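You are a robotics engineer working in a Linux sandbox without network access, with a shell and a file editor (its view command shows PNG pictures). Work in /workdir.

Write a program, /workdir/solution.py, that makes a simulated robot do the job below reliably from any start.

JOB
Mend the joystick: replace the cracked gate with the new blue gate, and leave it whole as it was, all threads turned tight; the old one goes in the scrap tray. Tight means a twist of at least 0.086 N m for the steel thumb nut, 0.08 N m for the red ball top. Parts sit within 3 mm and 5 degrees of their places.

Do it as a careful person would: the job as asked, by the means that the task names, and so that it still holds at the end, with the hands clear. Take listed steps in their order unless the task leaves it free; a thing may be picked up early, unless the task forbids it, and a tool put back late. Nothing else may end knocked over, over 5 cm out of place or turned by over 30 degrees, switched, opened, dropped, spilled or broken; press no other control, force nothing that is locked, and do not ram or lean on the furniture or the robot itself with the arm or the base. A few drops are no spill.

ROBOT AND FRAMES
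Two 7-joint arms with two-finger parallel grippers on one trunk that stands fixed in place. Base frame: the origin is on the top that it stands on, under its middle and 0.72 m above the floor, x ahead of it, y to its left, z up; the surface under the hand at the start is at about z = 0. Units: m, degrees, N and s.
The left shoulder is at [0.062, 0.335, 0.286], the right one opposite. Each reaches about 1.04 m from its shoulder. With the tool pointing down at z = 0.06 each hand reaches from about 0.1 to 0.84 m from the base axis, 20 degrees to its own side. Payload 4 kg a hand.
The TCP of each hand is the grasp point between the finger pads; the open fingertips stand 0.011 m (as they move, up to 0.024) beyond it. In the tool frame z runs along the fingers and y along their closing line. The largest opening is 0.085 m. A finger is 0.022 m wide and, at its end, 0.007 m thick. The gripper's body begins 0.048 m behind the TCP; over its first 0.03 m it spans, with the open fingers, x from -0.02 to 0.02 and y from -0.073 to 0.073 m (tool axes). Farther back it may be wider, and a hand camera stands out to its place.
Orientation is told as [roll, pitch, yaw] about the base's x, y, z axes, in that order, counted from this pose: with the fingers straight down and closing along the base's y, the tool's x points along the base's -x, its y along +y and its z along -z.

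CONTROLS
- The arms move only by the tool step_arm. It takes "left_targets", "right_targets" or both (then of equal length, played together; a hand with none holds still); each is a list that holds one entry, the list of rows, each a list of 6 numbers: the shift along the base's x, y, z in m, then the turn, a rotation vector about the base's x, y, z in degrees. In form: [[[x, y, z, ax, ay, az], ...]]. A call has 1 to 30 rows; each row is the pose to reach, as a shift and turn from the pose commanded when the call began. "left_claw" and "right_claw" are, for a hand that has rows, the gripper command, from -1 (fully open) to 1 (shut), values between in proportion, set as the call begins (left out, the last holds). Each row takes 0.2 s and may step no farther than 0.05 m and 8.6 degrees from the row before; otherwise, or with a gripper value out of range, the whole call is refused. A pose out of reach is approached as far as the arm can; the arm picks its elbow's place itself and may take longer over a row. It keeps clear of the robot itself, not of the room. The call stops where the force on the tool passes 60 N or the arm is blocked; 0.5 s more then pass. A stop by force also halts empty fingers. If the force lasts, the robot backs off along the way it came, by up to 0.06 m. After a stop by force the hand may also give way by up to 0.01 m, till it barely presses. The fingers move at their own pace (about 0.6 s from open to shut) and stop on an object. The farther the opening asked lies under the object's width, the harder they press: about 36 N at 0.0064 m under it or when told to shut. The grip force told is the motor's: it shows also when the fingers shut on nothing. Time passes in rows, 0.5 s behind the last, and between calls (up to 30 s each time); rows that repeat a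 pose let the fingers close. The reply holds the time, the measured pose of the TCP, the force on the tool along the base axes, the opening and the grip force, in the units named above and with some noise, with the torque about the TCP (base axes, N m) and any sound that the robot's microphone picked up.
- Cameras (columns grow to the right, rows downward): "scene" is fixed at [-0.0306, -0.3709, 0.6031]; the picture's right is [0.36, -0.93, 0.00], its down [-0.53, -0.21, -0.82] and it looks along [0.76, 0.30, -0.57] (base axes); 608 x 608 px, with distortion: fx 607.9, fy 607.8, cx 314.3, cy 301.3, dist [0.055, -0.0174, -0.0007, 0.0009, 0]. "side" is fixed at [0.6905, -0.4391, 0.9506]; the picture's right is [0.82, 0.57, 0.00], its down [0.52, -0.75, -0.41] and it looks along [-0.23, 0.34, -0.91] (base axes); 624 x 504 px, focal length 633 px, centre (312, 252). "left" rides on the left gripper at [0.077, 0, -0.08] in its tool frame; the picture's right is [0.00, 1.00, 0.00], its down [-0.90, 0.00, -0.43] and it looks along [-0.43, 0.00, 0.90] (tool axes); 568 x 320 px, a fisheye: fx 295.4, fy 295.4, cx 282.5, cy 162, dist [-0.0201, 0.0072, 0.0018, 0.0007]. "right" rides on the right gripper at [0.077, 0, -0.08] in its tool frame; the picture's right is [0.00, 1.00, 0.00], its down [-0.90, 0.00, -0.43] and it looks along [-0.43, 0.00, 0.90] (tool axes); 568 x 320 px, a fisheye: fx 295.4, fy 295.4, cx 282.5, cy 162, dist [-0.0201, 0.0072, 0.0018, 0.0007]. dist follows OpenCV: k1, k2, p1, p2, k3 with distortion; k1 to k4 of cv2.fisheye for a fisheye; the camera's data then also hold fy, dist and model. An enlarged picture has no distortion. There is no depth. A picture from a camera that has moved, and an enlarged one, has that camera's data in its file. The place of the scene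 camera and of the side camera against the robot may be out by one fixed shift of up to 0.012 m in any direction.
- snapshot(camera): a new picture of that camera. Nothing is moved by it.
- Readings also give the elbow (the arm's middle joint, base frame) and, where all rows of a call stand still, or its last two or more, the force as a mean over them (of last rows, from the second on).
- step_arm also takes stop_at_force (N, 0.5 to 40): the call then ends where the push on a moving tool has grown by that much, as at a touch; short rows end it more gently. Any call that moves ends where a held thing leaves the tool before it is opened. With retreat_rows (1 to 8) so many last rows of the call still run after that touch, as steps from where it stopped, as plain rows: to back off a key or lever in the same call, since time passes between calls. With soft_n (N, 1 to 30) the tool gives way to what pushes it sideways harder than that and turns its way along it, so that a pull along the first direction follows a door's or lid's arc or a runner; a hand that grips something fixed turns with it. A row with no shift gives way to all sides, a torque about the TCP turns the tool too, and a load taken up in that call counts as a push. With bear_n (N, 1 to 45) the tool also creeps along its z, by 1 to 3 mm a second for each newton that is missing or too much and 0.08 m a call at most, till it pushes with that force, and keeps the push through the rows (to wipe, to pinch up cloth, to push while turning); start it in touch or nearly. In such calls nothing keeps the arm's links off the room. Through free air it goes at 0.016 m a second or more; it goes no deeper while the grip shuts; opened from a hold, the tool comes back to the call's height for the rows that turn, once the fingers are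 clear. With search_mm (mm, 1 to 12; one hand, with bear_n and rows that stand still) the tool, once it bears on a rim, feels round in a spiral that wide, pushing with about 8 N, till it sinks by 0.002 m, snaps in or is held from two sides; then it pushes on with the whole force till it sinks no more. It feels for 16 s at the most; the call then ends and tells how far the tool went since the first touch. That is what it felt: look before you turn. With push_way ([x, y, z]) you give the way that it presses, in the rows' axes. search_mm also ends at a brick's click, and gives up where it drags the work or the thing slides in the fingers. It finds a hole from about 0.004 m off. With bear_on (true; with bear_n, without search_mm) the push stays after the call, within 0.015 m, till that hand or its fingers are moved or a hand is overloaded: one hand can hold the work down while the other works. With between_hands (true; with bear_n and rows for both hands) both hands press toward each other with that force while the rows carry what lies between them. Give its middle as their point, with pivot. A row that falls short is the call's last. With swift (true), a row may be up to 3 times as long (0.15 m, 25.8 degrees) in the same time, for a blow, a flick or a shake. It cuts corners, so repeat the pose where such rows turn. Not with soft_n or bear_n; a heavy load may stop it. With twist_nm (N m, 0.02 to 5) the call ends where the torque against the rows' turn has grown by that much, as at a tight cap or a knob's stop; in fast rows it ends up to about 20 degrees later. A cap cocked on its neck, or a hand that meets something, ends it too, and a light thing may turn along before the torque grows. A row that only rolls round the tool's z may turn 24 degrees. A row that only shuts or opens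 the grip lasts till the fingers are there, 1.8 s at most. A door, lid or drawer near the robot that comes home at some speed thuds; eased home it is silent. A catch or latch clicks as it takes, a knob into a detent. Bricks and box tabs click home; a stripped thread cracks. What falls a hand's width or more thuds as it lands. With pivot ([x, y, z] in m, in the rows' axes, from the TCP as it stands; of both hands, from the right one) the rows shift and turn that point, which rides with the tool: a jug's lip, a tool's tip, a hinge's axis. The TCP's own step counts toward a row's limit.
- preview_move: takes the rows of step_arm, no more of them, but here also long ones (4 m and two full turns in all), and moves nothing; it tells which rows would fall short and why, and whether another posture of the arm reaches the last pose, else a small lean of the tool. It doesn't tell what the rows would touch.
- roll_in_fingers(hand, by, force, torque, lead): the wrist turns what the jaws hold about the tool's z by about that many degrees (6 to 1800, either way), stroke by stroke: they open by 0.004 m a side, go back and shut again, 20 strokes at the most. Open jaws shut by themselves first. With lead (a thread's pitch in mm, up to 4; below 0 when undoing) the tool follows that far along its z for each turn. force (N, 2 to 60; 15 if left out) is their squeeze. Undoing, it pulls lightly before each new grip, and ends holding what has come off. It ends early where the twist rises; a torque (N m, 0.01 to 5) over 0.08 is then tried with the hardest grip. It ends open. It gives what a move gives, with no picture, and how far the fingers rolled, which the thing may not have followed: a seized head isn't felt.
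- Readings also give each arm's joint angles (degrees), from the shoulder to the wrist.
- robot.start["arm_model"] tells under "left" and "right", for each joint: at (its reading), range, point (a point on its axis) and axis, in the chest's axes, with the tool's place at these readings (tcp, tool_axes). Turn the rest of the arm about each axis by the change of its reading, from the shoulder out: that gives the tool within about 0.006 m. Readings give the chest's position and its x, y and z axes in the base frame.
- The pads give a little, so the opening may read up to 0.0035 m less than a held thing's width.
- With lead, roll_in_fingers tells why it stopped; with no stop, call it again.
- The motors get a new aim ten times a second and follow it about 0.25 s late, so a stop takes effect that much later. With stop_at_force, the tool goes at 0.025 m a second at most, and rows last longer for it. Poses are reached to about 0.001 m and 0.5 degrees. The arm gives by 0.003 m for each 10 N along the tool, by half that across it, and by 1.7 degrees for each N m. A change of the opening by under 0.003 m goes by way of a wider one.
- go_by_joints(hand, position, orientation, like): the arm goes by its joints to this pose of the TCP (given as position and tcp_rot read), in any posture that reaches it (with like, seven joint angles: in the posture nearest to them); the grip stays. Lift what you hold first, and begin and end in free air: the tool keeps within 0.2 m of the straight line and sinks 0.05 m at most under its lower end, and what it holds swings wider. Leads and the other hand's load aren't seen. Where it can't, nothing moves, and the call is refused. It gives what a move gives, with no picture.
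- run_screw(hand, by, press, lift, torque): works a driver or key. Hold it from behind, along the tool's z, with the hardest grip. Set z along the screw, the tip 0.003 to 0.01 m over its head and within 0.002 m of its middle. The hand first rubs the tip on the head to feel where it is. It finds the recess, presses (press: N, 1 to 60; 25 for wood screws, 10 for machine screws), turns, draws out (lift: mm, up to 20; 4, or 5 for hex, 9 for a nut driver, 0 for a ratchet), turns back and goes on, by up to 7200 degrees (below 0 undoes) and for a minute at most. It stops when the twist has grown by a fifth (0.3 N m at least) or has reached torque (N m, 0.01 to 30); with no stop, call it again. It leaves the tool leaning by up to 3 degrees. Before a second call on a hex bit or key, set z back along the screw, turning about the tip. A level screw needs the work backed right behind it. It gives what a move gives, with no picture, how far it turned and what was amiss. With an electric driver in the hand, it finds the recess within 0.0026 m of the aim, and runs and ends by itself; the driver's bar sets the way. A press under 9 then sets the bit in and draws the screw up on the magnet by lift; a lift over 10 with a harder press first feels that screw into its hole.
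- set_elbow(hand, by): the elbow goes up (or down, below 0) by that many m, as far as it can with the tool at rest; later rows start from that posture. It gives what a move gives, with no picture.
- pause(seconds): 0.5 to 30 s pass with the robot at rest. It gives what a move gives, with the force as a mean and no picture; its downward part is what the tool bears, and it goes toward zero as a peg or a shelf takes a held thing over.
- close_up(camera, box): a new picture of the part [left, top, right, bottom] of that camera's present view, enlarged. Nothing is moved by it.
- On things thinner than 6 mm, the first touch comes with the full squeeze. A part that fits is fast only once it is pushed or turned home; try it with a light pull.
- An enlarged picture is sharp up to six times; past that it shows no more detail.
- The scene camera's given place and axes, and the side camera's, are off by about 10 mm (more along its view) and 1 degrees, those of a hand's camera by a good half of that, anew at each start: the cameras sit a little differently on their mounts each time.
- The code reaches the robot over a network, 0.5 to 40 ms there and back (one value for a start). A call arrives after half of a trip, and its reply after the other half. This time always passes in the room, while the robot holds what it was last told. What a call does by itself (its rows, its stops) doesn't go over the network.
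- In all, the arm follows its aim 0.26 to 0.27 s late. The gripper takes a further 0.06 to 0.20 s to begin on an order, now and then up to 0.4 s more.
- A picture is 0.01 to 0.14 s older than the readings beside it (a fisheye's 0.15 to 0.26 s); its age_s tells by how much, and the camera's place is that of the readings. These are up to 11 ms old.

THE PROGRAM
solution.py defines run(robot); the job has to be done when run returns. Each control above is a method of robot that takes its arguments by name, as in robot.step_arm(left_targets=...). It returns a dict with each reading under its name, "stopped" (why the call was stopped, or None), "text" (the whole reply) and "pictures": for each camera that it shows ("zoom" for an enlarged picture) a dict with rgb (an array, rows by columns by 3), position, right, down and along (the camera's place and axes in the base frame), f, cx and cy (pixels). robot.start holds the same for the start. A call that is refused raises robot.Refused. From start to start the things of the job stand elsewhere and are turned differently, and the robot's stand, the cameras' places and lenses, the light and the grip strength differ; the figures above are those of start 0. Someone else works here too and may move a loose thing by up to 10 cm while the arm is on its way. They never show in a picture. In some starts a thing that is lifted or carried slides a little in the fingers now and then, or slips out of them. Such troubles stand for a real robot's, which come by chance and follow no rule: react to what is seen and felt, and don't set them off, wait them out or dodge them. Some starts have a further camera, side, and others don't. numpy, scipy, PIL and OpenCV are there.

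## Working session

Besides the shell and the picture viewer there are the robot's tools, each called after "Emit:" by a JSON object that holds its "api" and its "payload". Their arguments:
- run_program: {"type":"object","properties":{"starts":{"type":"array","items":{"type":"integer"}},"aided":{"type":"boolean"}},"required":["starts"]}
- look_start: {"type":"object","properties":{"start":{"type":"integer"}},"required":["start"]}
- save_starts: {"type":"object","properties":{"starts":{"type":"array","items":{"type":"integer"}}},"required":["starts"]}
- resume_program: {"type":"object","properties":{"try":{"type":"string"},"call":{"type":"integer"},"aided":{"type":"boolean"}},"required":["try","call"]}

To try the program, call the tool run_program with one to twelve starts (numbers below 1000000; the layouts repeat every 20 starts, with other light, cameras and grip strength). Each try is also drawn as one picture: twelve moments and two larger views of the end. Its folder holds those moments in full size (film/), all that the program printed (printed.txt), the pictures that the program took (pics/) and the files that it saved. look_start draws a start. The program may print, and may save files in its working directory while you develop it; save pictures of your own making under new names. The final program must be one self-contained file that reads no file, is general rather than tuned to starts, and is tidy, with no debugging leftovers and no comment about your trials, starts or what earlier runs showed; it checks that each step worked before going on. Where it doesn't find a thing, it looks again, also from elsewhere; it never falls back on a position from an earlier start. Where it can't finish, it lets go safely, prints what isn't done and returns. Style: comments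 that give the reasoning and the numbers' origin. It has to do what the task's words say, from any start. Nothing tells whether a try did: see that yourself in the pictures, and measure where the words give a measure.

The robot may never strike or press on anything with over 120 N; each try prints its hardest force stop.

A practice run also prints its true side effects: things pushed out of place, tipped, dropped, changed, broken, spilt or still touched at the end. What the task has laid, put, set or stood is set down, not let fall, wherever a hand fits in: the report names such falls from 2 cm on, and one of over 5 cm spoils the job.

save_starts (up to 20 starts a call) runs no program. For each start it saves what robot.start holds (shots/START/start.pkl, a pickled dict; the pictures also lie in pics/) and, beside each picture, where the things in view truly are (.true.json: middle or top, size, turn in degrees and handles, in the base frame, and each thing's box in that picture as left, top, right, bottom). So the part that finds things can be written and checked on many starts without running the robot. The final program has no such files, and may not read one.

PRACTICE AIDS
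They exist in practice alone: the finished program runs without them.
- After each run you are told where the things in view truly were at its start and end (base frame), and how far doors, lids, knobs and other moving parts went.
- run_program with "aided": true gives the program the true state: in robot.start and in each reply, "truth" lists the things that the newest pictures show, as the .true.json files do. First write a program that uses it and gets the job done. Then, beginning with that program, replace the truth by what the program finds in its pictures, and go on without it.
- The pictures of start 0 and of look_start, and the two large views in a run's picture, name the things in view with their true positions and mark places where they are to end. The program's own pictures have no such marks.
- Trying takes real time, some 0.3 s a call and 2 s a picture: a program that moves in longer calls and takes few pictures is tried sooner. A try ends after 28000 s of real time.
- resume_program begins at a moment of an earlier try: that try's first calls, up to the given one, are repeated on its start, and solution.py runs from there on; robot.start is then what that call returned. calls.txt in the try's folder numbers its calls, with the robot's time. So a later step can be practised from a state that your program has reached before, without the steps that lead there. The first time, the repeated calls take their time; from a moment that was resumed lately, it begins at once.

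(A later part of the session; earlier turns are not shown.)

Emit:
{"api": "run_program", "payload": {"starts": [208,210,211,214,216,217,218,219], "aided": true}}

```text
start 208: the program ran to its end; ended at 1774 s after 831 calls; force stops 0; side effects: none; picture: runs/021_start208/film.png
truly, at the start (base frame, m): joystick case middle [0.616, -0.15, 0.05], turned 0.0 degrees; blue gate middle [0.839, -0.143, 0.02], turned -1.0 degrees; clear gate cover middle [0.548, -0.15, 0.05], turned 0.0 degrees; white dust sleeve middle [0.548, -0.15, 0.067], turned 0.0 degrees; steel thumb nut middle [0.548, -0.19, 0.059], turned 0.0 degrees; steel thumb nut middle [0.547, -0.11, 0.059], turned 0.0 degrees; red ball top middle [0.548, -0.15, 0.099], turned 0.0 degrees; cracked gate middle [0.548, -0.15, 0.042], turned 0.0 degrees; scrap top [0.399, -0.158, 0.011], turned -1.0 degrees; leaflet middle [0.559, 0.147, 0.133], turned 10.0 degrees; scrap tray middle [0.399, -0.158, 0.02], turned -1.0 degrees; joystick repair board middle [0.623, -0.2, 0.008], turned -1.0 degrees; orange t-shirt middle [0.181, 0.008, 0.028]
truly, at the end (base frame, m): joystick case middle [0.614, -0.15, 0.05], turned 0.0 degrees; blue gate middle [0.546, -0.151, 0.042], turned 0.0 degrees; clear gate cover middle [0.546, -0.15, 0.05], turned 0.0 degrees; white dust sleeve middle [0.546, -0.15, 0.067], turned -67.0 degrees; steel thumb nut middle [0.546, -0.191, 0.059], turned -18.0 degrees; steel thumb nut middle [0.546, -0.111, 0.059], turned -14.0 degrees; red ball top middle [0.546, -0.151, 0.099], turned -11.0 degrees; cracked gate middle [0.399, -0.155, 0.016], turned -1.0 degrees; scrap top [0.399, -0.158, 0.011], turned -1.0 degrees; joystick repair board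 middle [0.623, -0.2, 0.008], turned -1.0 degrees; scrap tray middle [0.399, -0.158, 0.02], turned -1.0 degrees; leaflet middle [0.559, 0.147, 0.133], turned 10.0 degrees
Trouble with the dust sleeve: it slipped (injected).
Trouble with the gate cover: it slipped (injected).
Trouble with the cracked gate: it slipped (injected).
Trouble with the gate cover: it slipped (injected).
Trouble with the second thumb nut: it slipped (injected).
Trouble with the first thumb nut: it slipped (injected).
The joystick is mended.

start 210: the program ran to its end; ended at 1554 s after 604 calls; force stops 0; side effects: none; picture: runs/021_start210/film.png
truly, at the start (base frame, m): joystick case middle [0.687, -0.192, 0.05], turned 21.0 degrees; blue gate middle [0.86, -0.061, 0.02], turned 12.0 degrees; clear gate cover middle [0.624, -0.216, 0.05], turned 21.0 degrees; white dust sleeve middle [0.624, -0.216, 0.067], turned 21.0 degrees; steel thumb nut middle [0.638, -0.253, 0.059], turned 21.0 degrees; steel thumb nut middle [0.609, -0.179, 0.059], turned 21.0 degrees; red ball top middle [0.624, -0.216, 0.099], turned 21.0 degrees; cracked gate middle [0.624, -0.216, 0.042], turned 21.0 degrees; scrap top [0.435, -0.174, 0.011], turned 12.0 degrees; leaflet middle [0.687, 0.182, 0.133], turned 5.0 degrees; scrap tray middle [0.435, -0.174, 0.02], turned 12.0 degrees; joystick repair board middle [0.663, -0.165, 0.008], turned 12.0 degrees; orange t-shirt middle [0.181, 0.008, 0.028]
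truly, at the end (base frame, m): joystick case middle [0.688, -0.192, 0.05], turned 21.0 degrees; blue gate middle [0.856, -0.108, 0.02], turned -152.0 degrees; clear gate cover middle [0.577, -0.071, 0.01], turned 12.0 degrees; white dust sleeve middle [0.542, -0.314, 0.021], turned 13.0 degrees; steel thumb nut middle [0.481, -0.322, 0.013], turned 138.0 degrees; steel thumb nut middle [0.678, -0.069, 0.013], turned 64.0 degrees; red ball top middle [0.51, -0.265, 0.023], turned 34.0 degrees; cracked gate middle [0.436, -0.172, 0.016], turned 12.0 degrees; scrap top [0.436, -0.174, 0.011], turned 12.0 degrees; joystick repair board middle [0.664, -0.165, 0.008], turned 12.0 degrees; scrap tray middle [0.436, -0.174, 0.02], turned 12.0 degrees
Trouble with the first thumb nut: it slipped (injected).
Trouble with the first thumb nut: it slipped out of the fingers.
Trouble with the second thumb nut: it slipped (injected).
Trouble with the gate cover: it slipped (injected).
Trouble with the blue gate: it slipped (injected).
Trouble with the blue gate: the blue gate is out of reach.
Trouble with the blue gate: the blue gate is out of reach.
Trouble with the blue gate: the blue gate is out of reach.
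Trouble with the blue gate: the blue gate is out of reach.
Trouble with the blue gate: the blue gate is out of reach.
Trouble with the blue gate: the blue gate is out of reach.
Trouble with the blue gate: the blue gate is out of reach.
Stopped: gave up on the blue gate. Not done: fit the blue gate; fit the gate cover; fit the second thumb nut; fit the first thumb nut; fit the dust sleeve; fit the ball top; check the scrap tray.

start 211: the program ran to its end; ended at 1691 s after 806 calls; force stops 0; side effects: none; picture: runs/021_start211/film.png
truly, at the start (base frame, m): joystick case middle [0.683, -0.179, 0.05], turned 7.0 degrees; blue gate middle [0.881, -0.122, 0.02], turned 3.0 degrees; clear gate cover middle [0.615, -0.187, 0.05], turned 7.0 degrees; white dust sleeve middle [0.615, -0.187, 0.067], turned 7.0 degrees; steel thumb nut middle [0.62, -0.226, 0.059], turned 7.0 degrees; steel thumb nut middle [0.611, -0.147, 0.059], turned 7.0 degrees; red ball top middle [0.615, -0.187, 0.099], turned 7.0 degrees; cracked gate middle [0.615, -0.187, 0.042], turned 7.0 degrees; scrap top [0.443, -0.165, 0.011], turned 3.0 degrees; leaflet middle [0.662, 0.164, 0.133], turned -15.0 degrees; scrap tray middle [0.443, -0.165, 0.02], turned 3.0 degrees; orange t-shirt middle [0.181, 0.008, 0.028]
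truly, at the end (base frame, m): joystick case middle [0.682, -0.178, 0.05], turned 6.0 degrees; blue gate middle [0.615, -0.185, 0.042], turned 6.0 degrees; clear gate cover middle [0.615, -0.185, 0.05], turned 7.0 degrees; white dust sleeve middle [0.614, -0.185, 0.067], turned 119.0 degrees; steel thumb nut middle [0.619, -0.225, 0.059], turned 24.0 degrees; steel thumb nut middle [0.61, -0.146, 0.059], turned 27.0 degrees; red ball top middle [0.615, -0.185, 0.099], turned 119.0 degrees; cracked gate middle [0.443, -0.164, 0.016], turned 3.0 degrees; scrap top [0.443, -0.165, 0.011], turned 3.0 degrees; joystick repair board middle [0.67, -0.193, 0.008], turned 3.0 degrees; scrap tray middle [0.443, -0.165, 0.02], turned 3.0 degrees; leaflet middle [0.662, 0.164, 0.133], turned -15.0 degrees
Trouble with the ball top: it slipped (injected).
Trouble with the first thumb nut: it slipped (injected).
Trouble with the second thumb nut: it slipped (injected).
Trouble with the blue gate: it slipped (injected).
Trouble with the gate cover: the fingers did not close on the gate cover.
Trouble with the dust sleeve: it slipped (injected).
The joystick is mended.

start 214: the program ran to its end; ended at 1932 s after 852 calls; force stops 0; side effects: none; picture: runs/021_start214/film.png
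truly, at the start (base frame, m): joystick case middle [0.667, -0.212, 0.05], turned 0.0 degrees; blue gate middle [0.845, -0.107, 0.02], turned 4.0 degrees; clear gate cover middle [0.599, -0.212, 0.05], turned 0.0 degrees; white dust sleeve middle [0.599, -0.212, 0.067], turned 0.0 degrees; steel thumb nut middle [0.6, -0.252, 0.059], turned 0.0 degrees; steel thumb nut middle [0.599, -0.172, 0.059], turned 0.0 degrees; red ball top middle [0.599, -0.212, 0.099], turned 0.0 degrees; cracked gate middle [0.599, -0.212, 0.042], turned 0.0 degrees; scrap top [0.664, -0.009, 0.01], turned 118.0 degrees; leaflet middle [0.669, 0.181, 0.133], turned 0.0 degrees; scrap tray middle [0.664, -0.008, 0.018], turned 118.0 degrees; joystick repair board middle [0.634, -0.181, 0.008], turned 4.0 degrees; orange t-shirt middle [0.181, 0.008, 0.028]
truly, at the end (base frame, m): joystick case middle [0.667, -0.213, 0.05], turned 0.0 degrees; blue gate middle [0.599, -0.212, 0.042], turned 0.0 degrees; clear gate cover middle [0.599, -0.213, 0.05], turned 0.0 degrees; white dust sleeve middle [0.599, -0.213, 0.067], turned 0.0 degrees; steel thumb nut middle [0.599, -0.253, 0.059], turned -18.0 degrees; steel thumb nut middle [0.598, -0.173, 0.059], turned 79.0 degrees; red ball top middle [0.599, -0.213, 0.099], turned -156.0 degrees; cracked gate middle [0.66, -0.008, 0.015], turned 116.0 degrees; scrap top [0.664, -0.008, 0.009], turned 118.0 degrees; joystick repair board middle [0.634, -0.181, 0.008], turned 4.0 degrees; scrap tray middle [0.664, -0.007, 0.018], turned 118.0 degrees
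Trouble with the dust sleeve: it slipped (injected).
Trouble with the first thumb nut: it slipped (injected).
Trouble with the first thumb nut: the fingers did not close on the first thumb nut.
Trouble with the second thumb nut: it slipped (injected).
Trouble with the cracked gate: there is no way to get at the cracked gate.
Trouble with the gate cover: it slipped (injected).
Trouble with the ball top: it slipped (injected).
Trouble with the cracked gate: there is no way to get at the cracked gate.
Trouble with the cracked gate: there is no way to get at the cracked gate.
Trouble with the cracked gate: there is no way to get at the cracked gate.
The joystick is mended.

start 216: the program ran to its end; ended at 1234 s after 500 calls; force stops 0; side effects: none; picture: runs/021_start216/film.png
truly, at the start (base frame, m): joystick case middle [0.669, -0.197, 0.05], turned 8.0 degrees; blue gate middle [0.891, -0.111, 0.02], turned 6.0 degrees; clear gate cover middle [0.602, -0.206, 0.05], turned 8.0 degrees; white dust sleeve middle [0.602, -0.206, 0.067], turned 8.0 degrees; steel thumb nut middle [0.607, -0.246, 0.059], turned 8.0 degrees; steel thumb nut middle [0.596, -0.167, 0.059], turned 8.0 degrees; red ball top middle [0.602, -0.206, 0.099], turned 8.0 degrees; cracked gate middle [0.602, -0.206, 0.042], turned 8.0 degrees; scrap top [0.455, -0.175, 0.011], turned 6.0 degrees; leaflet middle [0.691, 0.142, 0.133], turned -3.0 degrees; scrap tray middle [0.455, -0.175, 0.02], turned 6.0 degrees; joystick repair board middle [0.683, -0.192, 0.008], turned 6.0 degrees; orange t-shirt middle [0.181, 0.008, 0.028]
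truly, at the end (base frame, m): joystick case middle [0.67, -0.196, 0.05], turned 8.0 degrees; blue gate middle [0.829, -0.157, 0.012], turned 7.0 degrees; clear gate cover middle [0.478, -0.307, 0.01], turned 6.0 degrees; white dust sleeve middle [0.696, -0.31, 0.021], turned 166.0 degrees; steel thumb nut middle [0.754, -0.299, 0.013], turned 19.0 degrees; steel thumb nut middle [0.578, -0.092, 0.013], turned -167.0 degrees; red ball top middle [0.636, -0.316, 0.023], turned 12.0 degrees; cracked gate middle [0.454, -0.173, 0.016], turned 5.0 degrees; scrap top [0.455, -0.175, 0.011], turned 6.0 degrees; joystick repair board middle [0.684, -0.192, 0.008], turned 6.0 degrees; scrap tray middle [0.455, -0.175, 0.02], turned 6.0 degrees; leaflet middle [0.691, 0.142, 0.133], turned -3.0 degrees
Trouble with the dust sleeve: it slipped (injected).
Trouble with the cracked gate: it slipped (injected).
Trouble with the blue gate: it slipped out of the fingers.
Trouble with the blue gate: the fingers met something over the blue gate.
Trouble with the blue gate: the fingers met something over the blue gate.
Trouble with the blue gate: the fingers met something over the blue gate.
Trouble with the blue gate: the fingers met something over the blue gate.
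Trouble with the blue gate: the fingers met something over the blue gate.
Trouble with the blue gate: the fingers met something over the blue gate.
Trouble with the blue gate: the fingers met something over the blue gate.
Stopped: gave up on the blue gate. Not done: fit the blue gate; fit the gate cover; fit the second thumb nut; fit the first thumb nut; fit the dust sleeve; fit the ball top; check the scrap tray.

start 217: the program ran to its end; ended at 3656 s after 1299 calls; force stops 0; side effects: none; picture: runs/021_start217/film.png
truly, at the start (base frame, m): joystick case middle [0.681, -0.201, 0.05], turned 16.0 degrees; blue gate middle [0.866, -0.118, 0.02], turned 4.0 degrees; clear gate cover middle [0.615, -0.219, 0.05], turned 16.0 degrees; white dust sleeve middle [0.615, -0.219, 0.067], turned 16.0 degrees; steel thumb nut middle [0.626, -0.258, 0.059], turned 16.0 degrees; steel thumb nut middle [0.605, -0.181, 0.059], turned 16.0 degrees; red ball top middle [0.615, -0.219, 0.099], turned 16.0 degrees; cracked gate middle [0.615, -0.219, 0.042], turned 16.0 degrees; scrap top [0.429, -0.166, 0.011], turned 4.0 degrees; leaflet middle [0.579, 0.161, 0.133], turned -13.0 degrees; scrap tray middle [0.429, -0.166, 0.02], turned 4.0 degrees; joystick repair board middle [0.656, -0.191, 0.008], turned 4.0 degrees; orange t-shirt middle [0.181, 0.008, 0.028]
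truly, at the end (base frame, m): joystick case middle [0.682, -0.2, 0.05], turned 15.0 degrees; blue gate middle [0.616, -0.218, 0.042], turned 15.0 degrees; clear gate cover middle [0.616, -0.218, 0.05], turned -165.0 degrees; white dust sleeve middle [0.616, -0.218, 0.067], turned 10.0 degrees; steel thumb nut middle [0.627, -0.257, 0.059], turned -4.0 degrees; steel thumb nut middle [0.605, -0.18, 0.059], turned 108.0 degrees; red ball top middle [0.616, -0.218, 0.099], turned -91.0 degrees; cracked gate middle [0.429, -0.165, 0.016], turned 4.0 degrees; scrap top [0.429, -0.166, 0.011], turned 3.0 degrees; joystick repair board middle [0.657, -0.191, 0.008], turned 4.0 degrees; scrap tray middle [0.429, -0.166, 0.02], turned 3.0 degrees; leaflet middle [0.579, 0.161, 0.133], turned -13.0 degrees
Trouble with the first thumb nut: it slipped (injected).
Trouble with the gate cover: it slipped (injected).
Trouble with the gate cover: the gate cover was not found.
Trouble with the gate cover: the gate cover was not found.
Trouble with the gate cover: the gate cover was not found.
Trouble with the gate cover: the gate cover was not found.
Trouble with the gate cover: the gate cover was not found.
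Trouble with the gate cover: it slipped out of the fingers.
Trouble with the cracked gate: it slipped (injected).
Trouble with the gate cover: it slipped (injected).
Trouble with the second thumb nut: it slipped (injected).
Trouble with the first thumb nut: it slipped (injected).
Trouble with the dust sleeve: it slipped (injected).
Trouble with the ball top: it slipped (injected).
The joystick is mended.

start 218: the program ran to its end; ended at 2648 s after 1061 calls; force stops 0; side effects: none; picture: runs/021_start218/film.png
truly, at the start (base frame, m): joystick case middle [0.64, -0.243, 0.05], turned -8.0 degrees; blue gate middle [0.843, -0.146, 0.02], turned 2.0 degrees; clear gate cover middle [0.572, -0.234, 0.05], turned -8.0 degrees; white dust sleeve middle [0.572, -0.234, 0.067], turned -8.0 degrees; steel thumb nut middle [0.567, -0.273, 0.059], turned -8.0 degrees; steel thumb nut middle [0.577, -0.194, 0.059], turned -8.0 degrees; red ball top middle [0.572, -0.234, 0.099], turned -8.0 degrees; cracked gate middle [0.572, -0.234, 0.042], turned -8.0 degrees; scrap top [0.404, -0.181, 0.011], turned 2.0 degrees; leaflet middle [0.67, 0.122, 0.133], turned 18.0 degrees; scrap tray middle [0.404, -0.181, 0.02], turned 2.0 degrees; orange t-shirt middle [0.181, 0.008, 0.028]
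truly, at the end (base frame, m): joystick case middle [0.641, -0.243, 0.05], turned -7.0 degrees; blue gate middle [0.574, -0.235, 0.042], turned -7.0 degrees; clear gate cover middle [0.574, -0.234, 0.05], turned -8.0 degrees; white dust sleeve middle [0.573, -0.234, 0.067], turned 14.0 degrees; steel thumb nut middle [0.568, -0.274, 0.059], turned -132.0 degrees; steel thumb nut middle [0.578, -0.194, 0.059], turned -17.0 degrees; red ball top middle [0.573, -0.234, 0.099], turned -22.0 degrees; cracked gate middle [0.404, -0.18, 0.016], turned -178.0 degrees; scrap top [0.405, -0.181, 0.011], turned 2.0 degrees; joystick repair board middle [0.631, -0.213, 0.008], turned 2.0 degrees; scrap tray middle [0.405, -0.181, 0.02], turned 2.0 degrees; leaflet middle [0.67, 0.122, 0.133], turned 18.0 degrees
Trouble with the first thumb nut: it slipped (injected).
Trouble with the first thumb nut: it slipped out of the fingers.
Trouble with the first thumb nut: the fingers did not close on the first thumb nut.
Trouble with the cracked gate: it slipped (injected).
Trouble with the gate cover: it slipped (injected).
Trouble with the second thumb nut: it slipped out of the fingers.
Trouble with the dust sleeve: it slipped (injected).
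Trouble with the ball top: it slipped (injected).
The joystick is mended.

start 219: the program ran to its end; ended at 1670 s after 774 calls; force stops 0; side effects: none; picture: runs/021_start219/film.png
truly, at the start (base frame, m): joystick case middle [0.636, -0.171, 0.05], turned 7.0 degrees; blue gate middle [0.845, -0.12, 0.02], turned 3.0 degrees; clear gate cover middle [0.569, -0.18, 0.05], turned 7.0 degrees; white dust sleeve middle [0.569, -0.18, 0.067], turned 7.0 degrees; steel thumb nut middle [0.574, -0.22, 0.059], turned 7.0 degrees; steel thumb nut middle [0.563, -0.14, 0.059], turned 7.0 degrees; red ball top middle [0.569, -0.18, 0.099], turned 7.0 degrees; cracked gate middle [0.569, -0.18, 0.042], turned 7.0 degrees; scrap top [0.407, -0.163, 0.011], turned 3.0 degrees; leaflet middle [0.683, 0.121, 0.133], turned 7.0 degrees; scrap tray middle [0.407, -0.163, 0.02], turned 3.0 degrees; joystick repair board middle [0.634, -0.191, 0.008], turned 3.0 degrees
truly, at the end (base frame, m): joystick case middle [0.635, -0.171, 0.05], turned 7.0 degrees; blue gate middle [0.568, -0.178, 0.042], turned 7.0 degrees; clear gate cover middle [0.569, -0.179, 0.05], turned 7.0 degrees; white dust sleeve middle [0.568, -0.179, 0.067], turned 8.0 degrees; steel thumb nut middle [0.573, -0.219, 0.059], turned -12.0 degrees; steel thumb nut middle [0.563, -0.139, 0.059], turned 28.0 degrees; red ball top middle [0.568, -0.179, 0.099], turned 7.0 degrees; cracked gate middle [0.407, -0.161, 0.016], turned 2.0 degrees; scrap top [0.407, -0.163, 0.011], turned 3.0 degrees; joystick repair board middle [0.634, -0.192, 0.008], turned 3.0 degrees; scrap tray middle [0.407, -0.163, 0.02], turned 3.0 degrees; leaflet middle [0.683, 0.121, 0.133],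 turned 7.0 degrees
Trouble with the ball top: it slipped (injected).
Trouble with the dust sleeve: it slipped (injected).
Trouble with the first thumb nut: it slipped (injected).
Trouble with the gate cover: it slipped (injected).
Trouble with the blue gate: it slipped (injected).
Trouble with the second thumb nut: it slipped (injected).
Trouble with the dust sleeve: it slipped (injected).
The joystick is mended.
```

```bash
cd /workdir; cat dev/lg.sh; W=250 sh dev/lg.sh runs/021_start210/log.txt 'INJECT blue' 45 50
```

```text
#!/bin/sh
# lg.sh log pattern before after [nth]
n=$(grep -n "$2" $1 | sed -n "${5:-1}p" | cut -d: -f1)
sed -n "$((n-$3)),$((n+$4))p" $1 | sed -E "s/-> \[([^]]*)\]/[\1]/; s/np.float64//g; s/ g=[0-9.]+ j7=[-0-9.]+ j\[[^]]*\]//; s/'push_way': \[0, 0, -1\]//; s/'stop_at_force'/sf/; s/ Tz=[-0-9.]+//; s/\(right hand\)//; s/; the commanded pose is now the measured one//" | cut -c1-${W:-190}
  t=1082.8 1x[3.3, -11.6, -0.0]/0   [430.0, -157.3, 155.0] [0.0, 0.3, -67.2] F=[-0.8, -0.1, -0.3] o=84.7 
  pic p068_close_views_
  t=1089.2 24x[12.3, -29.2, -0.0]/180   [443.2, -186.8, 155.4] [-0.1, 0.3, 112.6] F=[-0.5, -0.6, 0.2] o=84.7 
  pic p069_close_views_
  t=1094.0 15x[-28.6, 5.2, -0.0]/92   [413.7, -181.4, 155.1] [-0.1, 20.4, -157.4] F=[0.1, 0.5, -0.1] o=84.7 
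  pic p070_close_views_
FALLEN cracked gate [ 436. -172.   11.] | 0.86 [ 436.4 -171.9   17. ] t0 1 | 0.85 [ 436.  -172.    17.1] t0 1 | 0.84 [ 436.1 -172.1   16.8] t0 1 | 0.84 [ 436.5 -172.    17.6] t5 1 | 0.38 [ 456.2 -168.3   22.1] t13 1
  t=1122.0 15x[211.0, -34.0, -0.0]/90 w64.0  [624.6, -214.6, 154.5] [-0.1, 0.2, -69.1] F=[-0.6, 0.4, 0.6] o=64.2 
  pic p071_check_case_
CASE [ 625.06 -215.59   20.93] 6 0.15
  t=1126.2 13x[198.3, 93.7, 0.0]/65   [822.0, -121.4, 155.3] [-0.2, 39.9, -121.3] F=[0.7, 0.2, -0.2] o=64.2 
  pic p072_close_views_
SEARCH blue gate [(0.65, [861.3, -60.7, 15.0], 12.5), (0.19, [854.4, -29.7, 15.4], 12.5)]
SWIVEL 83.87364845505851 -115.54888167696961 -45.0 38
  t=1130.2 2x[37.8, 60.0, -0.1]/6 w85.3  [859.6, -60.7, 154.4] [-0.3, 38.1, -115.7] F=[0.2, -0.7, 0.0] o=84.5 
  t=1135.5 24x[0.0, 0.0, -119.5]  {sf: 4} [860.8, -62.7, 35.3] [-0.3, 38.2, -115.7] F=[0.4, -0.7, -0.4] o=84.5 
  t=1136.4 2x[-0.8, -1.8, 2.5] w77.0 {sf: 10} [860.1, -63.9, 38.3] [-0.2, 38.2, -115.7] F=[-0.1, 0.1, 0.6] o=76.9 
        true blue gate1 [0.86, -0.06, 0.02] 12.0 0
  t=1137.5 3x[1.8, 1.4, 0.0]/15  {sf: 10} [862.3, -63.1, 39.5] [-0.4, 38.5, -130.6] F=[1.2, -0.4, 2.4] o=77.1 
        true blue gate1 [0.862, -0.06, 0.02] 2.0 0
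  t=1138.9 4x[2.0, 1.5, -0.0]/15  {sf: 10} [863.5, -60.1, 38.3] [-0.8, 38.2, -145.9] F=[-1.2, -0.4, 1.5] o=77.1 
        true blue gate1 [0.862, -0.06, 0.02] -16.0 0
  t=1140.2 4x[2.1, 1.7, 0.0]/15  {sf: 10} [865.2, -58.5, 39.5] [-0.3, 38.5, -160.5] F=[-0.7, -0.1, 2.0] o=77.1 
        true blue gate1 [0.864, -0.06, 0.02] -28.0 0
  t=1141.1 1x[0.0, 0.0, 0.0] w85.3  [865.6, -58.6, 38.1] [-0.3, 38.5, -161.0] F=[-0.31, -0.15, 0.67] o=85.3 
        true blue gate1 [0.864, -0.06, 0.02] -29.0 0
  t=1142.5 4x[0.0, 0.0, 20.0]  {sf: 6} [866.2, -58.0, 58.0] [-0.3, 38.5, -161.0] F=[-0.2, -0.1, 0.0] o=85.3 
  t=1143.6 3x[0.0, 0.0, 97.0]   [864.8, -58.5, 153.7] [-0.3, 38.4, -161.0] F=[0.1, -0.2, -1.4] o=85.3 
  t=1145.3 6x[-42.4, -63.8, 0.0]/39   [823.9, -121.0, 156.4] [-0.1, 40.2, -121.6] F=[0.1, 0.4, 0.6] o=85.3 
  pic p073_close_views_
SEARCH blue gate [(0.79, [864.5, -60.6, 15.0], -28.7), (0.23, [856.1, -75.9, 17.4], -28.6), (0.21, [873.9, -43.5, 17.1], -28.7)]
== take blue gate
  t=1149.0 2x[34.4, 49.9, -0.0]/3 w64.0  [858.3, -71.6, 155.5] [-0.1, 39.1, -118.8] F=[0.4, -0.8, 0.0] o=63.9 
  t=1153.7 21x[0.0, 0.0, -103.8]  {sf: 4} [857.4, -72.9, 50.9] [-0.1, 39.2, -118.8] F=[-0.1, -0.4, 0.1] o=63.9 
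  t=1154.8 3x[4.5, 8.3, -11.7]  {sf: 4} [862.1, -64.2, 40.5] [-0.1, 39.2, -118.8] F=[-0.1, 0.4, 0.3] o=63.9 
  t=1155.5 1x[0.0, 0.0, 2.0]  {sf: 4} [862.0, -64.5, 42.6] [0.0, 39.2, -118.8] F=[-0.5, -0.4, -0.5] o=63.9 
  t=1156.3 1x[0.0, -0.0, -2.1]  {sf: 4} [862.1, -64.3, 40.0] [-0.1, 39.2, -118.8] F=[-0.1, 0.1, 0.2] o=63.9 
  t=1157.7 1x[0.0, 0.0, 0.0] w0.0  [862.1, -64.2, 40.3] [-0.1, 39.2, -118.8] F=[0.11, 0.26, -0.25] o=54.2 
  pic p074_measure_grasp_blue
GRASP blue gate True [ 12.67  -0.   -22.3   39.     0.  ] [-0.41  0.66 -0.3  -0.09 -0.07] 0.69
== fit blue gate
  t=1160.3 4x[0.0, 0.0, 19.8]  {sf: 6} [862.1, -63.9, 59.9] [-0.1, 39.2, -118.8] F=[-0.1, -0.3, -0.3] o=54.2 
        true blue gate1 [0.864, -0.06, 0.04] -29.0 0
  t=1165.0 7x[-68.9, -45.4, 35.0]/14  {sf: 8} [793.3, -110.2, 95.7] [0.0, 39.2, -104.5] F=[-0.7, 0.3, -0.1] o=54.2 
        true blue gate1 [0.795, -0.106, 0.075] -15.0 0
INJECT blue gate case [198.  42.] z 70
  t=1165.9 1x[0.0, 0.0, 0.0] w74.2  [793.4, -110.3, 95.8] [0.0, 39.2, -104.2] F=[0.11, -0.15, -0.23] o=74.1 
        true blue gate1 [0.825, -0.124, 0.038] 17.0 54
!! TROUBLE blue gate it slipped (injected)
  t=1168.8 1x[0.0, 0.0, 0.0] w83.1  [793.4, -110.2, 95.7] [0.0, 39.2, -104.2] F=[0.03, -0.11, -0.06] o=82.9 
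  t=1170.4 5x[0.0, 0.0, 20.0]  {sf: 6} [794.3, -110.1, 114.4] [0.0, 39.2, -104.2] F=[0.3, -1.0, 0.3] o=82.9 
  t=1171.9 1x[0.0, 0.0, 39.3]   [794.5, -110.1, 152.7] [0.0, 39.2, -104.2] F=[0.1, 0.5, 0.0] o=82.9 
  t=1174.4 10x[-168.3, -105.4, 0.0]/52 w64.0  [624.5, -215.8, 152.2] [0.1, 0.0, -69.1] F=[-0.3, -1.0, 0.0] o=63.8 
  pic p075_check_case_
CASE [ 624.69 -215.8    20.93] 6 0.2
  t=1180.2 16x[147.0, 102.4, 1.5]/96   [772.4, -114.1, 153.9] [-0.1, 20.2, -163.0] F=[0.1, 1.0, 0.6] o=63.8 
  pic p076_close_views_
  t=1183.4 8x[-12.9, -47.9, 0.4]/45   [760.1, -160.5, 154.7] [0.0, 40.3, -123.1] F=[-0.8, 0.5, 0.4] o=63.8 
  pic p077_close_views_
  t=1187.3 11x[-25.0, 81.3, 0.2]/80   [735.5, -79.7, 155.4] [-0.1, 39.9, 156.9] F=[-0.1, 0.2, 0.4] o=63.8 
  pic p078_close_views_
FALLEN blue gate [ 795. -106.   70.] | 0.55 [ 825.2 -124.5   39.1] t54 1 | 0.54 [ 825.4 -150.3   33.1] t77 0 | 0.51 [ 825.3 -124.3   38.4] t54 1 | 0.27 [ 832.7 -121.7   38.8] t57 1
DRAG blue gate [0.06438748 0.02746366 0.        ] 4 False
  t=1213.8 7x[79.3, -57.9, -0.0]/39 w0.0  [813.3, -136.7, 155.6] [-0.1, 30.1, -165.6] F=[0.6, 1.6, -0.4] o=0.0 
  t=1217.5 15x[0.0, 0.0, -70.8]  {sf: 3} [813.9, -137.0, 88.5] [-0.2, 30.2, -165.8] F=[0.7, 0.3, 0.2] o=0.0 stopped in row 15 FORCE
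        true blue gate1 [0.826, -0.124, 0.038] 17.0 53
  t=1222.0 20x[64.4, 27.5, 0.0]  {'bear_n': 6, } [878.0, -110.5, 79.0] [-0.2, 30.1, -165.8] F=[-0.4, 0.7, -0.1] o=0.0 
        true blue gate1 [0.856, -0.108, 0.02] -152.0 180
  t=1223.6 5x[0.0, 0.0, 20.0]  {sf: 6} [878.5, -110.2, 99.4] [-0.2, 30.2, -165.8] F=[0.4, 0.4, -0.8] o=0.0 
  t=1225.3 2x[0.0, 0.0, 56.0]   [879.4, -108.7, 155.7] [-0.2, 30.2, -165.8] F=[0.3, 0.2, -1.5] o=0.0 
  t=1227.2 3x[-80.2, -22.2, 0.0]/10   [798.4, -132.7, 155.6] [-0.2, 20.0, -165.3] F=[0.1, 0.0, 0.1] o=0.0 
  pic p079_close_views_
  t=1230.6 8x[-15.0, -47.6, -0.9]/45   [783.5, -180.0, 155.1] [-0.1, 40.1, -125.3] F=[0.0, 0.1, -0.3] o=0.0 
  pic p080_close_views_
  t=1234.5 11x[-22.0, 82.0, 0.1]/80   [762.3, -97.7, 154.7] [-0.5, 40.0, 154.7] F=[-0.3, -1.0, -0.8] o=0.0 
  pic p081_close_views_
FALLEN blue gate [ 821. -126.   36.] | 0.87 [ 856.  -108.7   20.2] t0 1 | 0.87 [ 856.  -108.6   20.1] t0 1 | 0.87 [ 856.  -108.7   20.1] t0 1 | 0.87 [ 856.1 -108.7   20. ] t0 1 | 0.87 [ 856.1 -108.6   19.7] t0 1
  t=1261.5 9x[70.9, -17.3, 0.3]/45   [832.2, -114.2, 155.1] [0.0, 20.1, -164.7] F=[1.3, 0.5, -0.4] o=0.0 
  pic p082_close_views_
  t=1264.7 8x[-14.0, -48.1, -0.1]/45   [819.3, -161.3, 155.1] [0.0, 40.0, -124.4] F=[0.3, 0.3, 0.6] o=0.0 
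  pic p083_close_views_
  t=1269.0 11x[-22.9, 81.8, 0.0]/80   [795.3, -80.3, 154.4] [-0.3, 39.9, 155.4] F=[-0.6, -0.6, 0.4] o=0.0 
  pic p084_close_views_
FALLEN blue gate [ 856. -109.   15.] | 0.82 [ 856.3 -108.9   19.7] t0 1 | 0.82 [ 856.3 -108.9   19.6] t0 1 | 0.81 [ 856.2 -108.9   19.6] t0 1 | 0.81 [ 856.3 -108.8   19.7] t0 1 | 0.81 [ 856.3 -108.8   19.8] t0 1
!! TROUBLE blue gate the blue gate is out of reach
  t=1293.9 1x[0.0, 0.0, 0.0] w9.0  [795.3, -80.3, 154.6] [-0.3, 39.9, 155.4] F=[0.09, 0.16, -0.12] o=10.2 
  t=1299.2 24x[-171.1, -134.7, 0.0]/138 w64.0  [624.4, -215.6, 156.0] [-0.1, 0.4, -69.1] F=[0.7, -0.2, 0.6] o=64.3 
  pic p085_check_case_
CASE [ 624.91 -215.68   20.97] 6 0.1
  t=1304.3 16x[208.3, 100.4, 0.0]/97   [833.0, -115.4, 153.5] [-0.3, 20.1, -164.7] F=[0.1, 0.7, 0.2] o=64.3 
  pic p086_close_views_
  t=1307.6 8x[-14.0, -48.0, 0.1]/45   [819.1, -163.0, 155.0] [0.2, 39.9, -124.2] F=[-0.2, 0.6, -0.2] o=64.3 
  pic p087_close_views_
  t=1312.0 11x[-22.7, 81.9, -0.1]/80   [796.1, -81.1, 155.9] [-0.3, 39.9, 155.3] F=[-0.4, 0.4, 0.2] o=64.3 
  pic p088_close_views_
FALLEN blue gate [ 856. -109.   15.] | 0.88 [ 856.3 -108.6   20.3] t0 1 | 0.88 [ 856.2 -108.7   20.4] t0 1 | 0.88 [ 856.3 -108.7   20.3] t0 1 | 0.88 [ 856.3 -108.6   20.4] t0 1 | 0.88 [ 856.3 -108.7   20.2] t0 1
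```

```bash
cd /workdir; W=250 sh dev/lg.sh runs/021_start216/log.txt 'TROUBLE blue' 50 60
```

```text
  t=819.1 9x[0.0, 0.0, -18.0]  {sf: 3} [454.1, -172.7, 32.9] [-0.1, 0.3, -84.4] F=[0.1, -0.4, 0.6] o=54.0 stopped in row 7 FORCE
        true cracked gate1 [0.454, -0.173, 0.016] 6.0 0
PUT cracked gate [ 454.9 -173.4   11.5]
  t=820.3 1x[0.0, 0.0, 0.0] w63.0  [454.1, -172.7, 32.8] [-0.1, 0.3, -84.4] F=[0.16, -0.08, 0.35] o=62.8 
        true scrap tray1 [0.455, -0.175, 0.02] 6.0 0
  t=821.9 5x[0.0, 0.0, 20.0]  {sf: 6} [455.3, -172.3, 52.2] [0.0, 0.3, -84.4] F=[-0.7, -0.4, -0.7] o=62.8 
        true cracked gate1 [0.454, -0.173, 0.016] 5.0 0
  t=823.0 3x[0.0, 0.0, 102.1]   [455.7, -171.8, 154.8] [0.0, 0.3, -84.3] F=[-0.3, -1.4, 0.5] o=62.8 
  t=824.2 3x[-10.7, 28.6, 0.0]/16   [445.2, -143.6, 154.4] [0.0, 0.1, -68.3] F=[0.5, -0.6, 0.0] o=62.8 
  pic p045_close_views_
SEARCH scrap tray [(0.99, [455.6, -173.9, 7.2], 5.7), (0.52, [471.4, -152.3, 3.4], -84.5), (0.47, [476.4, -196.9, 2.8], -83.9)]
  t=827.2 1x[-1.3, -2.1, 0.6]/0   [443.6, -145.7, 155.1] [0.0, 0.2, -68.4] F=[-0.6, -0.6, -0.1] o=62.8 
  pic p046_close_views_
SEARCH cracked gate [(0.79, [453.7, -172.1, 14.9], 5.7)]
  t=831.9 5x[159.2, -60.1, 0.0]/13 w64.0  [600.5, -206.8, 153.0] [-0.2, -0.2, -81.7] F=[0.3, -0.3, -0.3] o=64.1 
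  pic p047_check_case_
CASE [ 603.09 -205.71    8.09] 6 0.18
  t=836.1 12x[247.7, 37.3, 0.4]/58   [850.0, -170.1, 154.3] [-0.3, 39.8, -125.3] F=[0.3, 0.0, 0.7] o=64.1 
  pic p048_close_views_
SEARCH blue gate [(0.63, [892.2, -110.4, 15.0], 6.0), (0.21, [905.9, -109.3, 16.0], 6.1), (0.21, [888.8, -78.7, 15.8], 6.0)]
SWIVEL 81.19641608327453 -122.0249810554121 -45.0 41
  t=839.9 2x[41.3, 57.1, -0.1]/3 w85.3  [891.1, -115.4, 155.5] [0.0, 41.0, -122.0] F=[0.0, 0.0, 0.2] o=84.7 
  t=845.3 24x[0.0, 0.0, -119.4]  {sf: 4} [891.4, -112.0, 36.1] [0.1, 41.0, -121.9] F=[-0.4, 0.9, 0.5] o=84.7 
  t=846.2 2x[-1.1, -1.8, 2.4] w77.0 {sf: 10} [890.6, -113.6, 37.9] [0.1, 41.0, -121.9] F=[-0.2, 0.4, 0.0] o=76.8 
  t=847.4 3x[1.8, 1.0, 0.0]/15  {sf: 10} [892.0, -112.7, 40.3] [-0.3, 41.2, -137.1] F=[-0.3, -0.1, 2.4] o=77.0 
        true blue gate1 [0.892, -0.11, 0.02] -3.0 0
  t=848.5 3x[2.0, 1.2, 0.0]/15  {sf: 10} [893.5, -112.1, 39.6] [-0.4, 41.0, -152.3] F=[-0.7, 0.4, 2.5] o=77.0 
        true blue gate1 [0.894, -0.11, 0.02] -19.0 0
  t=849.9 4x[2.3, 1.4, 0.0]/15  {sf: 10} [896.2, -110.5, 37.9] [-0.2, 41.1, -167.1] F=[-0.6, 0.4, 0.4] o=77.0 
        true blue gate1 [0.896, -0.111, 0.02] -38.0 0
  t=850.9 1x[0.0, 0.0, 0.0] w85.3  [896.7, -110.3, 38.1] [-0.1, 41.0, -167.1] F=[-0.24, -0.11, 0.27] o=84.9 
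  t=852.5 5x[0.0, 0.0, 20.0]  {sf: 6} [895.8, -110.5, 59.4] [-0.2, 41.1, -167.1] F=[1.0, -0.1, -0.4] o=84.9 
  t=853.6 3x[0.0, 0.0, 97.0]   [895.1, -110.3, 156.4] [-0.1, 41.0, -167.1] F=[-0.1, -0.2, -1.0] o=84.9 
  t=856.2 6x[-45.9, -59.5, 0.0]/42   [850.4, -168.9, 155.4] [-0.2, 40.3, -125.2] F=[1.2, -0.1, 0.9] o=84.9 
  pic p049_close_views_
SEARCH blue gate [(0.75, [896.2, -111.1, 15.0], -37.7), (0.23, [888.0, -121.8, 17.5], -37.6), (0.19, [908.4, -95.3, 17.4], -37.6)]
== take blue gate
  t=859.5 2x[37.4, 47.5, 0.1]/3 w64.0  [889.2, -121.8, 154.7] [-0.4, 39.0, -127.9] F=[0.4, -1.4, -1.2] o=64.0 
  t=864.4 21x[0.0, 0.0, -103.8]  {sf: 4} [888.5, -121.7, 51.6] [0.1, 39.0, -127.5] F=[-0.1, -0.2, -0.2] o=64.0 
  t=866.6 4x[5.8, 7.5, -11.7]  {sf: 4} [893.7, -114.9, 40.5] [0.0, 39.0, -127.4] F=[0.6, -0.6, -0.2] o=64.0 
  t=867.3 1x[0.0, 0.0, 2.0]  {sf: 4} [894.0, -115.1, 42.7] [0.0, 39.0, -127.5] F=[-0.1, 0.6, 0.0] o=64.0 
  t=868.1 1x[-0.0, 0.1, -2.2]  {sf: 4} [893.7, -115.1, 40.4] [0.0, 39.0, -127.5] F=[1.1, -0.4, -1.0] o=64.0 
  t=869.8 1x[0.0, 0.0, 0.0] w0.0  [893.7, -114.9, 40.5] [-0.1, 39.0, -127.6] F=[-0.18, 0.08, 1.08] o=54.0 
  pic p050_measure_grasp_blue
GRASP blue gate True [ 12.52  -0.   -22.65  39.     0.  ] [-0.3   0.6   0.04 -0.09 -0.33] 0.69
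== fit blue gate
  t=872.5 3x[0.0, 0.0, 12.8]  {sf: 6} [893.1, -115.0, 53.1] [-0.1, 39.0, -127.5] F=[1.0, 0.3, -0.1] o=54.0 
        true blue gate1 [0.896, -0.112, 0.033] -38.0 0
  t=878.1 9x[-100.5, -33.2, 42.0]/16  {sf: 8} [798.9, -146.2, 95.6] [0.2, 39.0, -112.3] F=[-0.6, 0.4, -0.3] o=0.0 stopped in row 9 : the held thing left the tool
        true blue gate1 [0.829, -0.157, 0.012] 7.0 0
!! TROUBLE blue gate it slipped out of the fingers
  t=879.1 1x[0.0, 0.0, 0.0] w9.0  [799.1, -146.4, 95.0] [0.2, 39.0, -112.3] F=[0.18, 0.07, -0.2] o=10.2 
  t=880.7 5x[0.0, 0.0, 20.0]  {sf: 6} [798.6, -146.0, 115.6] [0.2, 38.9, -112.3] F=[-0.2, -0.9, 0.1] o=10.2 
  t=881.4 1x[0.0, 0.0, 39.4]   [798.1, -146.1, 153.8] [0.1, 38.9, -112.4] F=[0.7, 0.4, 0.2] o=10.2 
  t=884.8 10x[-195.8, -59.5, 0.0]/49 w64.0  [603.5, -205.9, 153.5] [-0.1, 0.2, -81.9] F=[-0.6, 0.5, 0.5] o=63.9 
  pic p051_check_case_
CASE [ 602.81 -205.89    8.14] 6 0.2
  t=890.1 14x[174.4, 57.8, 0.7]/86   [777.5, -147.4, 156.0] [0.0, 20.0, -165.9] F=[-0.7, 0.2, -0.1] o=63.9 
  pic p052_close_views_
  t=893.5 8x[-15.0, -48.0, -0.3]/45   [762.5, -195.9, 155.3] [-0.1, 40.1, -126.1] F=[-0.1, -0.2, -0.1] o=63.9 
  pic p053_close_views_
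  t=897.5 11x[-20.9, 82.5, -0.1]/80   [741.7, -114.5, 155.8] [0.2, 40.0, 154.2] F=[-0.5, 0.5, 0.2] o=63.9 
  pic p054_close_views_
FALLEN blue gate [ 801. -142.   70.] | 0.83 [ 829.2 -157.    12.7] t0 1 | 0.83 [ 829.2 -157.    12.7] t0 1 | 0.83 [ 829.3 -156.9   12.4] t0 1 | 0.83 [ 829.4 -157.    12.2] t0 1 | 0.83 [ 829.8 -157.    12.3] t7 0
SWIVEL 85.11703957883861 -120.20396713815606 -45.0 30
  t=923.4 13x[87.9, -42.5, -0.1]/86 w85.3  [828.9, -156.0, 155.9] [0.0, 29.8, -120.1] F=[0.5, 0.6, -0.7] o=85.0 
  t=928.1 26x[0.0, 0.0, -128.0]  {sf: 4} [829.2, -156.3, 65.9] [-0.1, 29.7, -120.3] F=[-0.9, -0.7, 1.9] o=85.2 stopped in row 21 FORCE
!! TROUBLE blue gate the fingers met something over the blue gate
  t=928.9 1x[0.0, 0.0, 0.0] w85.3  [829.3, -156.1, 66.0] [0.0, 29.7, -120.3] F=[-0.33, 0.13, 0.65] o=84.9 
  t=930.4 5x[0.0, 0.0, 20.0]  {sf: 6} [829.6, -155.6, 86.0] [0.0, 29.8, -120.3] F=[-0.4, 0.6, 0.0] o=84.9 
  t=931.4 2x[0.0, 0.0, 69.1]   [829.1, -156.8, 155.2] [0.1, 29.7, -120.2] F=[0.0, -0.1, 0.2] o=84.9 
  t=934.1 10x[-226.9, -49.8, 0.0]/48 w64.0  [602.7, -205.3, 154.6] [0.3, -0.1, -81.8] F=[0.0, 0.8, -0.1] o=64.0 
  pic p055_check_case_
CASE [ 602.99 -205.89    8.09] 6 0.15
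  t=939.0 15x[202.6, 43.2, 0.0]/87   [804.9, -163.3, 153.9] [0.2, 20.0, -167.2] F=[0.6, 0.2, -0.3] o=64.0 
  pic p056_close_views_
  t=943.1 8x[-16.1, -46.3, 0.5]/45   [788.4, -208.4, 153.2] [-0.2, 40.0, -127.5] F=[0.1, 0.1, -0.6] o=64.0 
  pic p057_close_views_
  t=947.1 11x[-18.4, 82.7, 0.3]/80   [771.4, -125.3, 154.9] [-0.1, 39.9, 152.6] F=[0.3, 0.0, -0.2] o=64.0 
  pic p058_close_views_
FALLEN blue gate [ 829. -157.    7.] | 0.87 [ 829.5 -156.8   12.7] t7 0 | 0.88 [ 829.6 -156.8   12.2] t6 0 | 0.88 [ 829.6 -156.8   12.2] t0 1 | 0.88 [ 829.5 -156.8   12.5] t0 1 | 0.84 [ 829.8 -156.7   11.1] t14 0
SWIVEL 85.37184185702404 -119.94254229694309 -45.0 30
  t=975.9 13x[59.6, -29.6, 0.2]/88 w85.3  [830.6, -155.8, 155.5] [0.1, 30.0, -119.9] F=[0.6, -0.1, -0.2] o=84.8 
  t=980.5 26x[0.0, 0.0, -128.0]  {sf: 4} [831.1, -156.3, 66.1] [-0.1, 30.0, -120.1] F=[-0.8, -0.1, 0.8] o=84.8 stopped in row 20 FORCE
!! TROUBLE blue gate the fingers met something over the blue gate
  t=981.3 1x[0.0, 0.0, 0.0] w85.3  [831.2, -156.2, 66.2] [0.0, 30.0, -120.0] F=[-0.42, -0.05, 0.95] o=84.8 
  t=982.9 5x[0.0, 0.0, 20.0]  {sf: 6} [830.9, -154.7, 86.1] [0.1, 30.0, -120.0] F=[-0.3, -0.1, 0.3] o=84.8 
  t=984.6 2x[0.0, 0.0, 68.9]   [830.9, -155.5, 156.6] [0.1, 30.0, -120.0] F=[0.2, -0.2, -0.1] o=84.8 
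  t=987.3 10x[-227.1, -50.0, 0.0]/48 w64.0  [602.3, -205.5, 156.1] [0.1, 0.1, -81.9] F=[0.1, 0.0, 0.8] o=63.9 
  pic p059_check_case_
CASE [ 602.95 -205.83    8.14] 6 0.16
  t=992.0 15x[203.4, 43.2, -0.8]/87   [807.6, -163.1, 155.0] [0.0, 19.9, -167.3] F=[-0.5, -1.4, -0.4] o=63.9 
  pic p060_close_views_
  t=995.3 8x[-17.1, -46.9, -0.2]/45   [789.6, -208.7, 156.1] [0.2, 40.0, -127.2] F=[-0.7, 0.0, 0.5] o=63.9 
  pic p061_close_views_
  t=999.4 11x[-18.8, 83.1, -0.1]/80   [771.1, -126.3, 156.0] [0.2, 39.9, 152.8] F=[0.3, 0.1, -0.5] o=63.9 
  pic p062_close_views_
FALLEN blue gate [ 830. -157.    7.] | 0.89 [ 829.6 -156.7   12.3] t0 1 | 0.89 [ 829.6 -156.7   12.2] t0 1 | 0.89 [ 829.6 -156.6   12.2] t0 1 | 0.89 [ 829.6 -156.7   12.3] t0 1 | 0.85 [ 829.5 -156.7   13.4] t7 1
SWIVEL 85.52942782533793 -119.78202126053262 -45.0 30
  t=1025.3 14x[59.2, -29.4, -0.1]/88 w85.3  [831.0, -156.1, 156.1] [0.2, 30.0, -119.7] F=[0.1, 0.3, -0.4] o=84.8 
  t=1030.0 26x[0.0, 0.0, -128.0]  {sf: 4} [830.0, -155.7, 66.0] [-0.1, 30.0, -119.9] F=[-0.5, -0.5, 1.5] o=84.8 stopped in row 21 FORCE
!! TROUBLE blue gate the fingers met something over the blue gate
  t=1030.8 1x[0.0, 0.0, 0.0] w85.3  [830.0, -155.6, 66.2] [0.1, 30.0, -119.9] F=[0.13, 0.1, 0.48] o=84.8 
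  t=1032.3 5x[0.0, 0.0, 20.0]  {sf: 6} [830.3, -156.1, 86.0] [0.2, 30.0, -119.9] F=[-0.1, 0.9, -0.5] o=84.8 
  t=1033.3 2x[0.0, 0.0, 69.0]   [830.8, -156.0, 154.9] [0.2, 29.9, -119.9] F=[0.3, -0.9, 0.8] o=84.8 
  t=1035.8 10x[-227.1, -50.0, 0.0]/48 w64.0  [603.5, -205.1, 156.2] [0.3, -0.1, -81.6] F=[0.7, 0.4, -0.3] o=63.8 
  pic p063_check_case_
CASE [ 602.85 -205.91    8.1 ] 6 0.18
  t=1041.0 15x[201.9, 43.1, -0.8]/87   [805.0, -161.6, 154.2] [0.0, 20.2, -167.4] F=[0.2, -0.3, -0.2] o=63.8 
  pic p064_close_views_
  t=1044.2 8x[-15.9, -47.4, 0.5]/45   [789.2, -209.8, 154.4] [0.1, 39.9, -127.4] F=[0.6, 0.6, -0.1] o=63.8 
```

```bash
cd /workdir; python3 mont.py /tmp/m.png 3 480 runs/021_start216/p05[2-4]*.png runs/021_start210/p08[2-4]*.png; ls runs/021_start216/film; cat mont.py
```

```text
00_0s.png
01_52s.png
02_98s.png
03_128s.png
04_182s.png
05_268s.png
06_393s.png
07_543s.png
08_754s.png
09_890s.png
10_1045s.png
11_1234s.png
import cv2,numpy as np,sys,glob
# mont.py out cols size files...
out,cols,size=sys.argv[1],int(sys.argv[2]),int(sys.argv[3])
ims=[]
for f in sys.argv[4:]:
    im=cv2.imread(f); s=size/max(im.shape[:2]); im=cv2.resize(im,None,fx=s,fy=s,interpolation=cv2.INTER_AREA if s<1 else cv2.INTER_CUBIC)
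    cv2.putText(im,f.split('/')[-1][:-4],(4,14),0,0.5,(0,255,255),1); ims.append(im)
rows=[]
for i in range(0,len(ims),cols):
    r=ims[i:i+cols]; H=max(x.shape[0] for x in r)
    row=np.zeros((H,size*cols,3),np.uint8)
    for j,x in enumerate(r): row[:x.shape[0],j*size:j*size+x.shape[1]]=x
    rows.append(row)
cv2.imwrite(out,np.vstack(rows))
```

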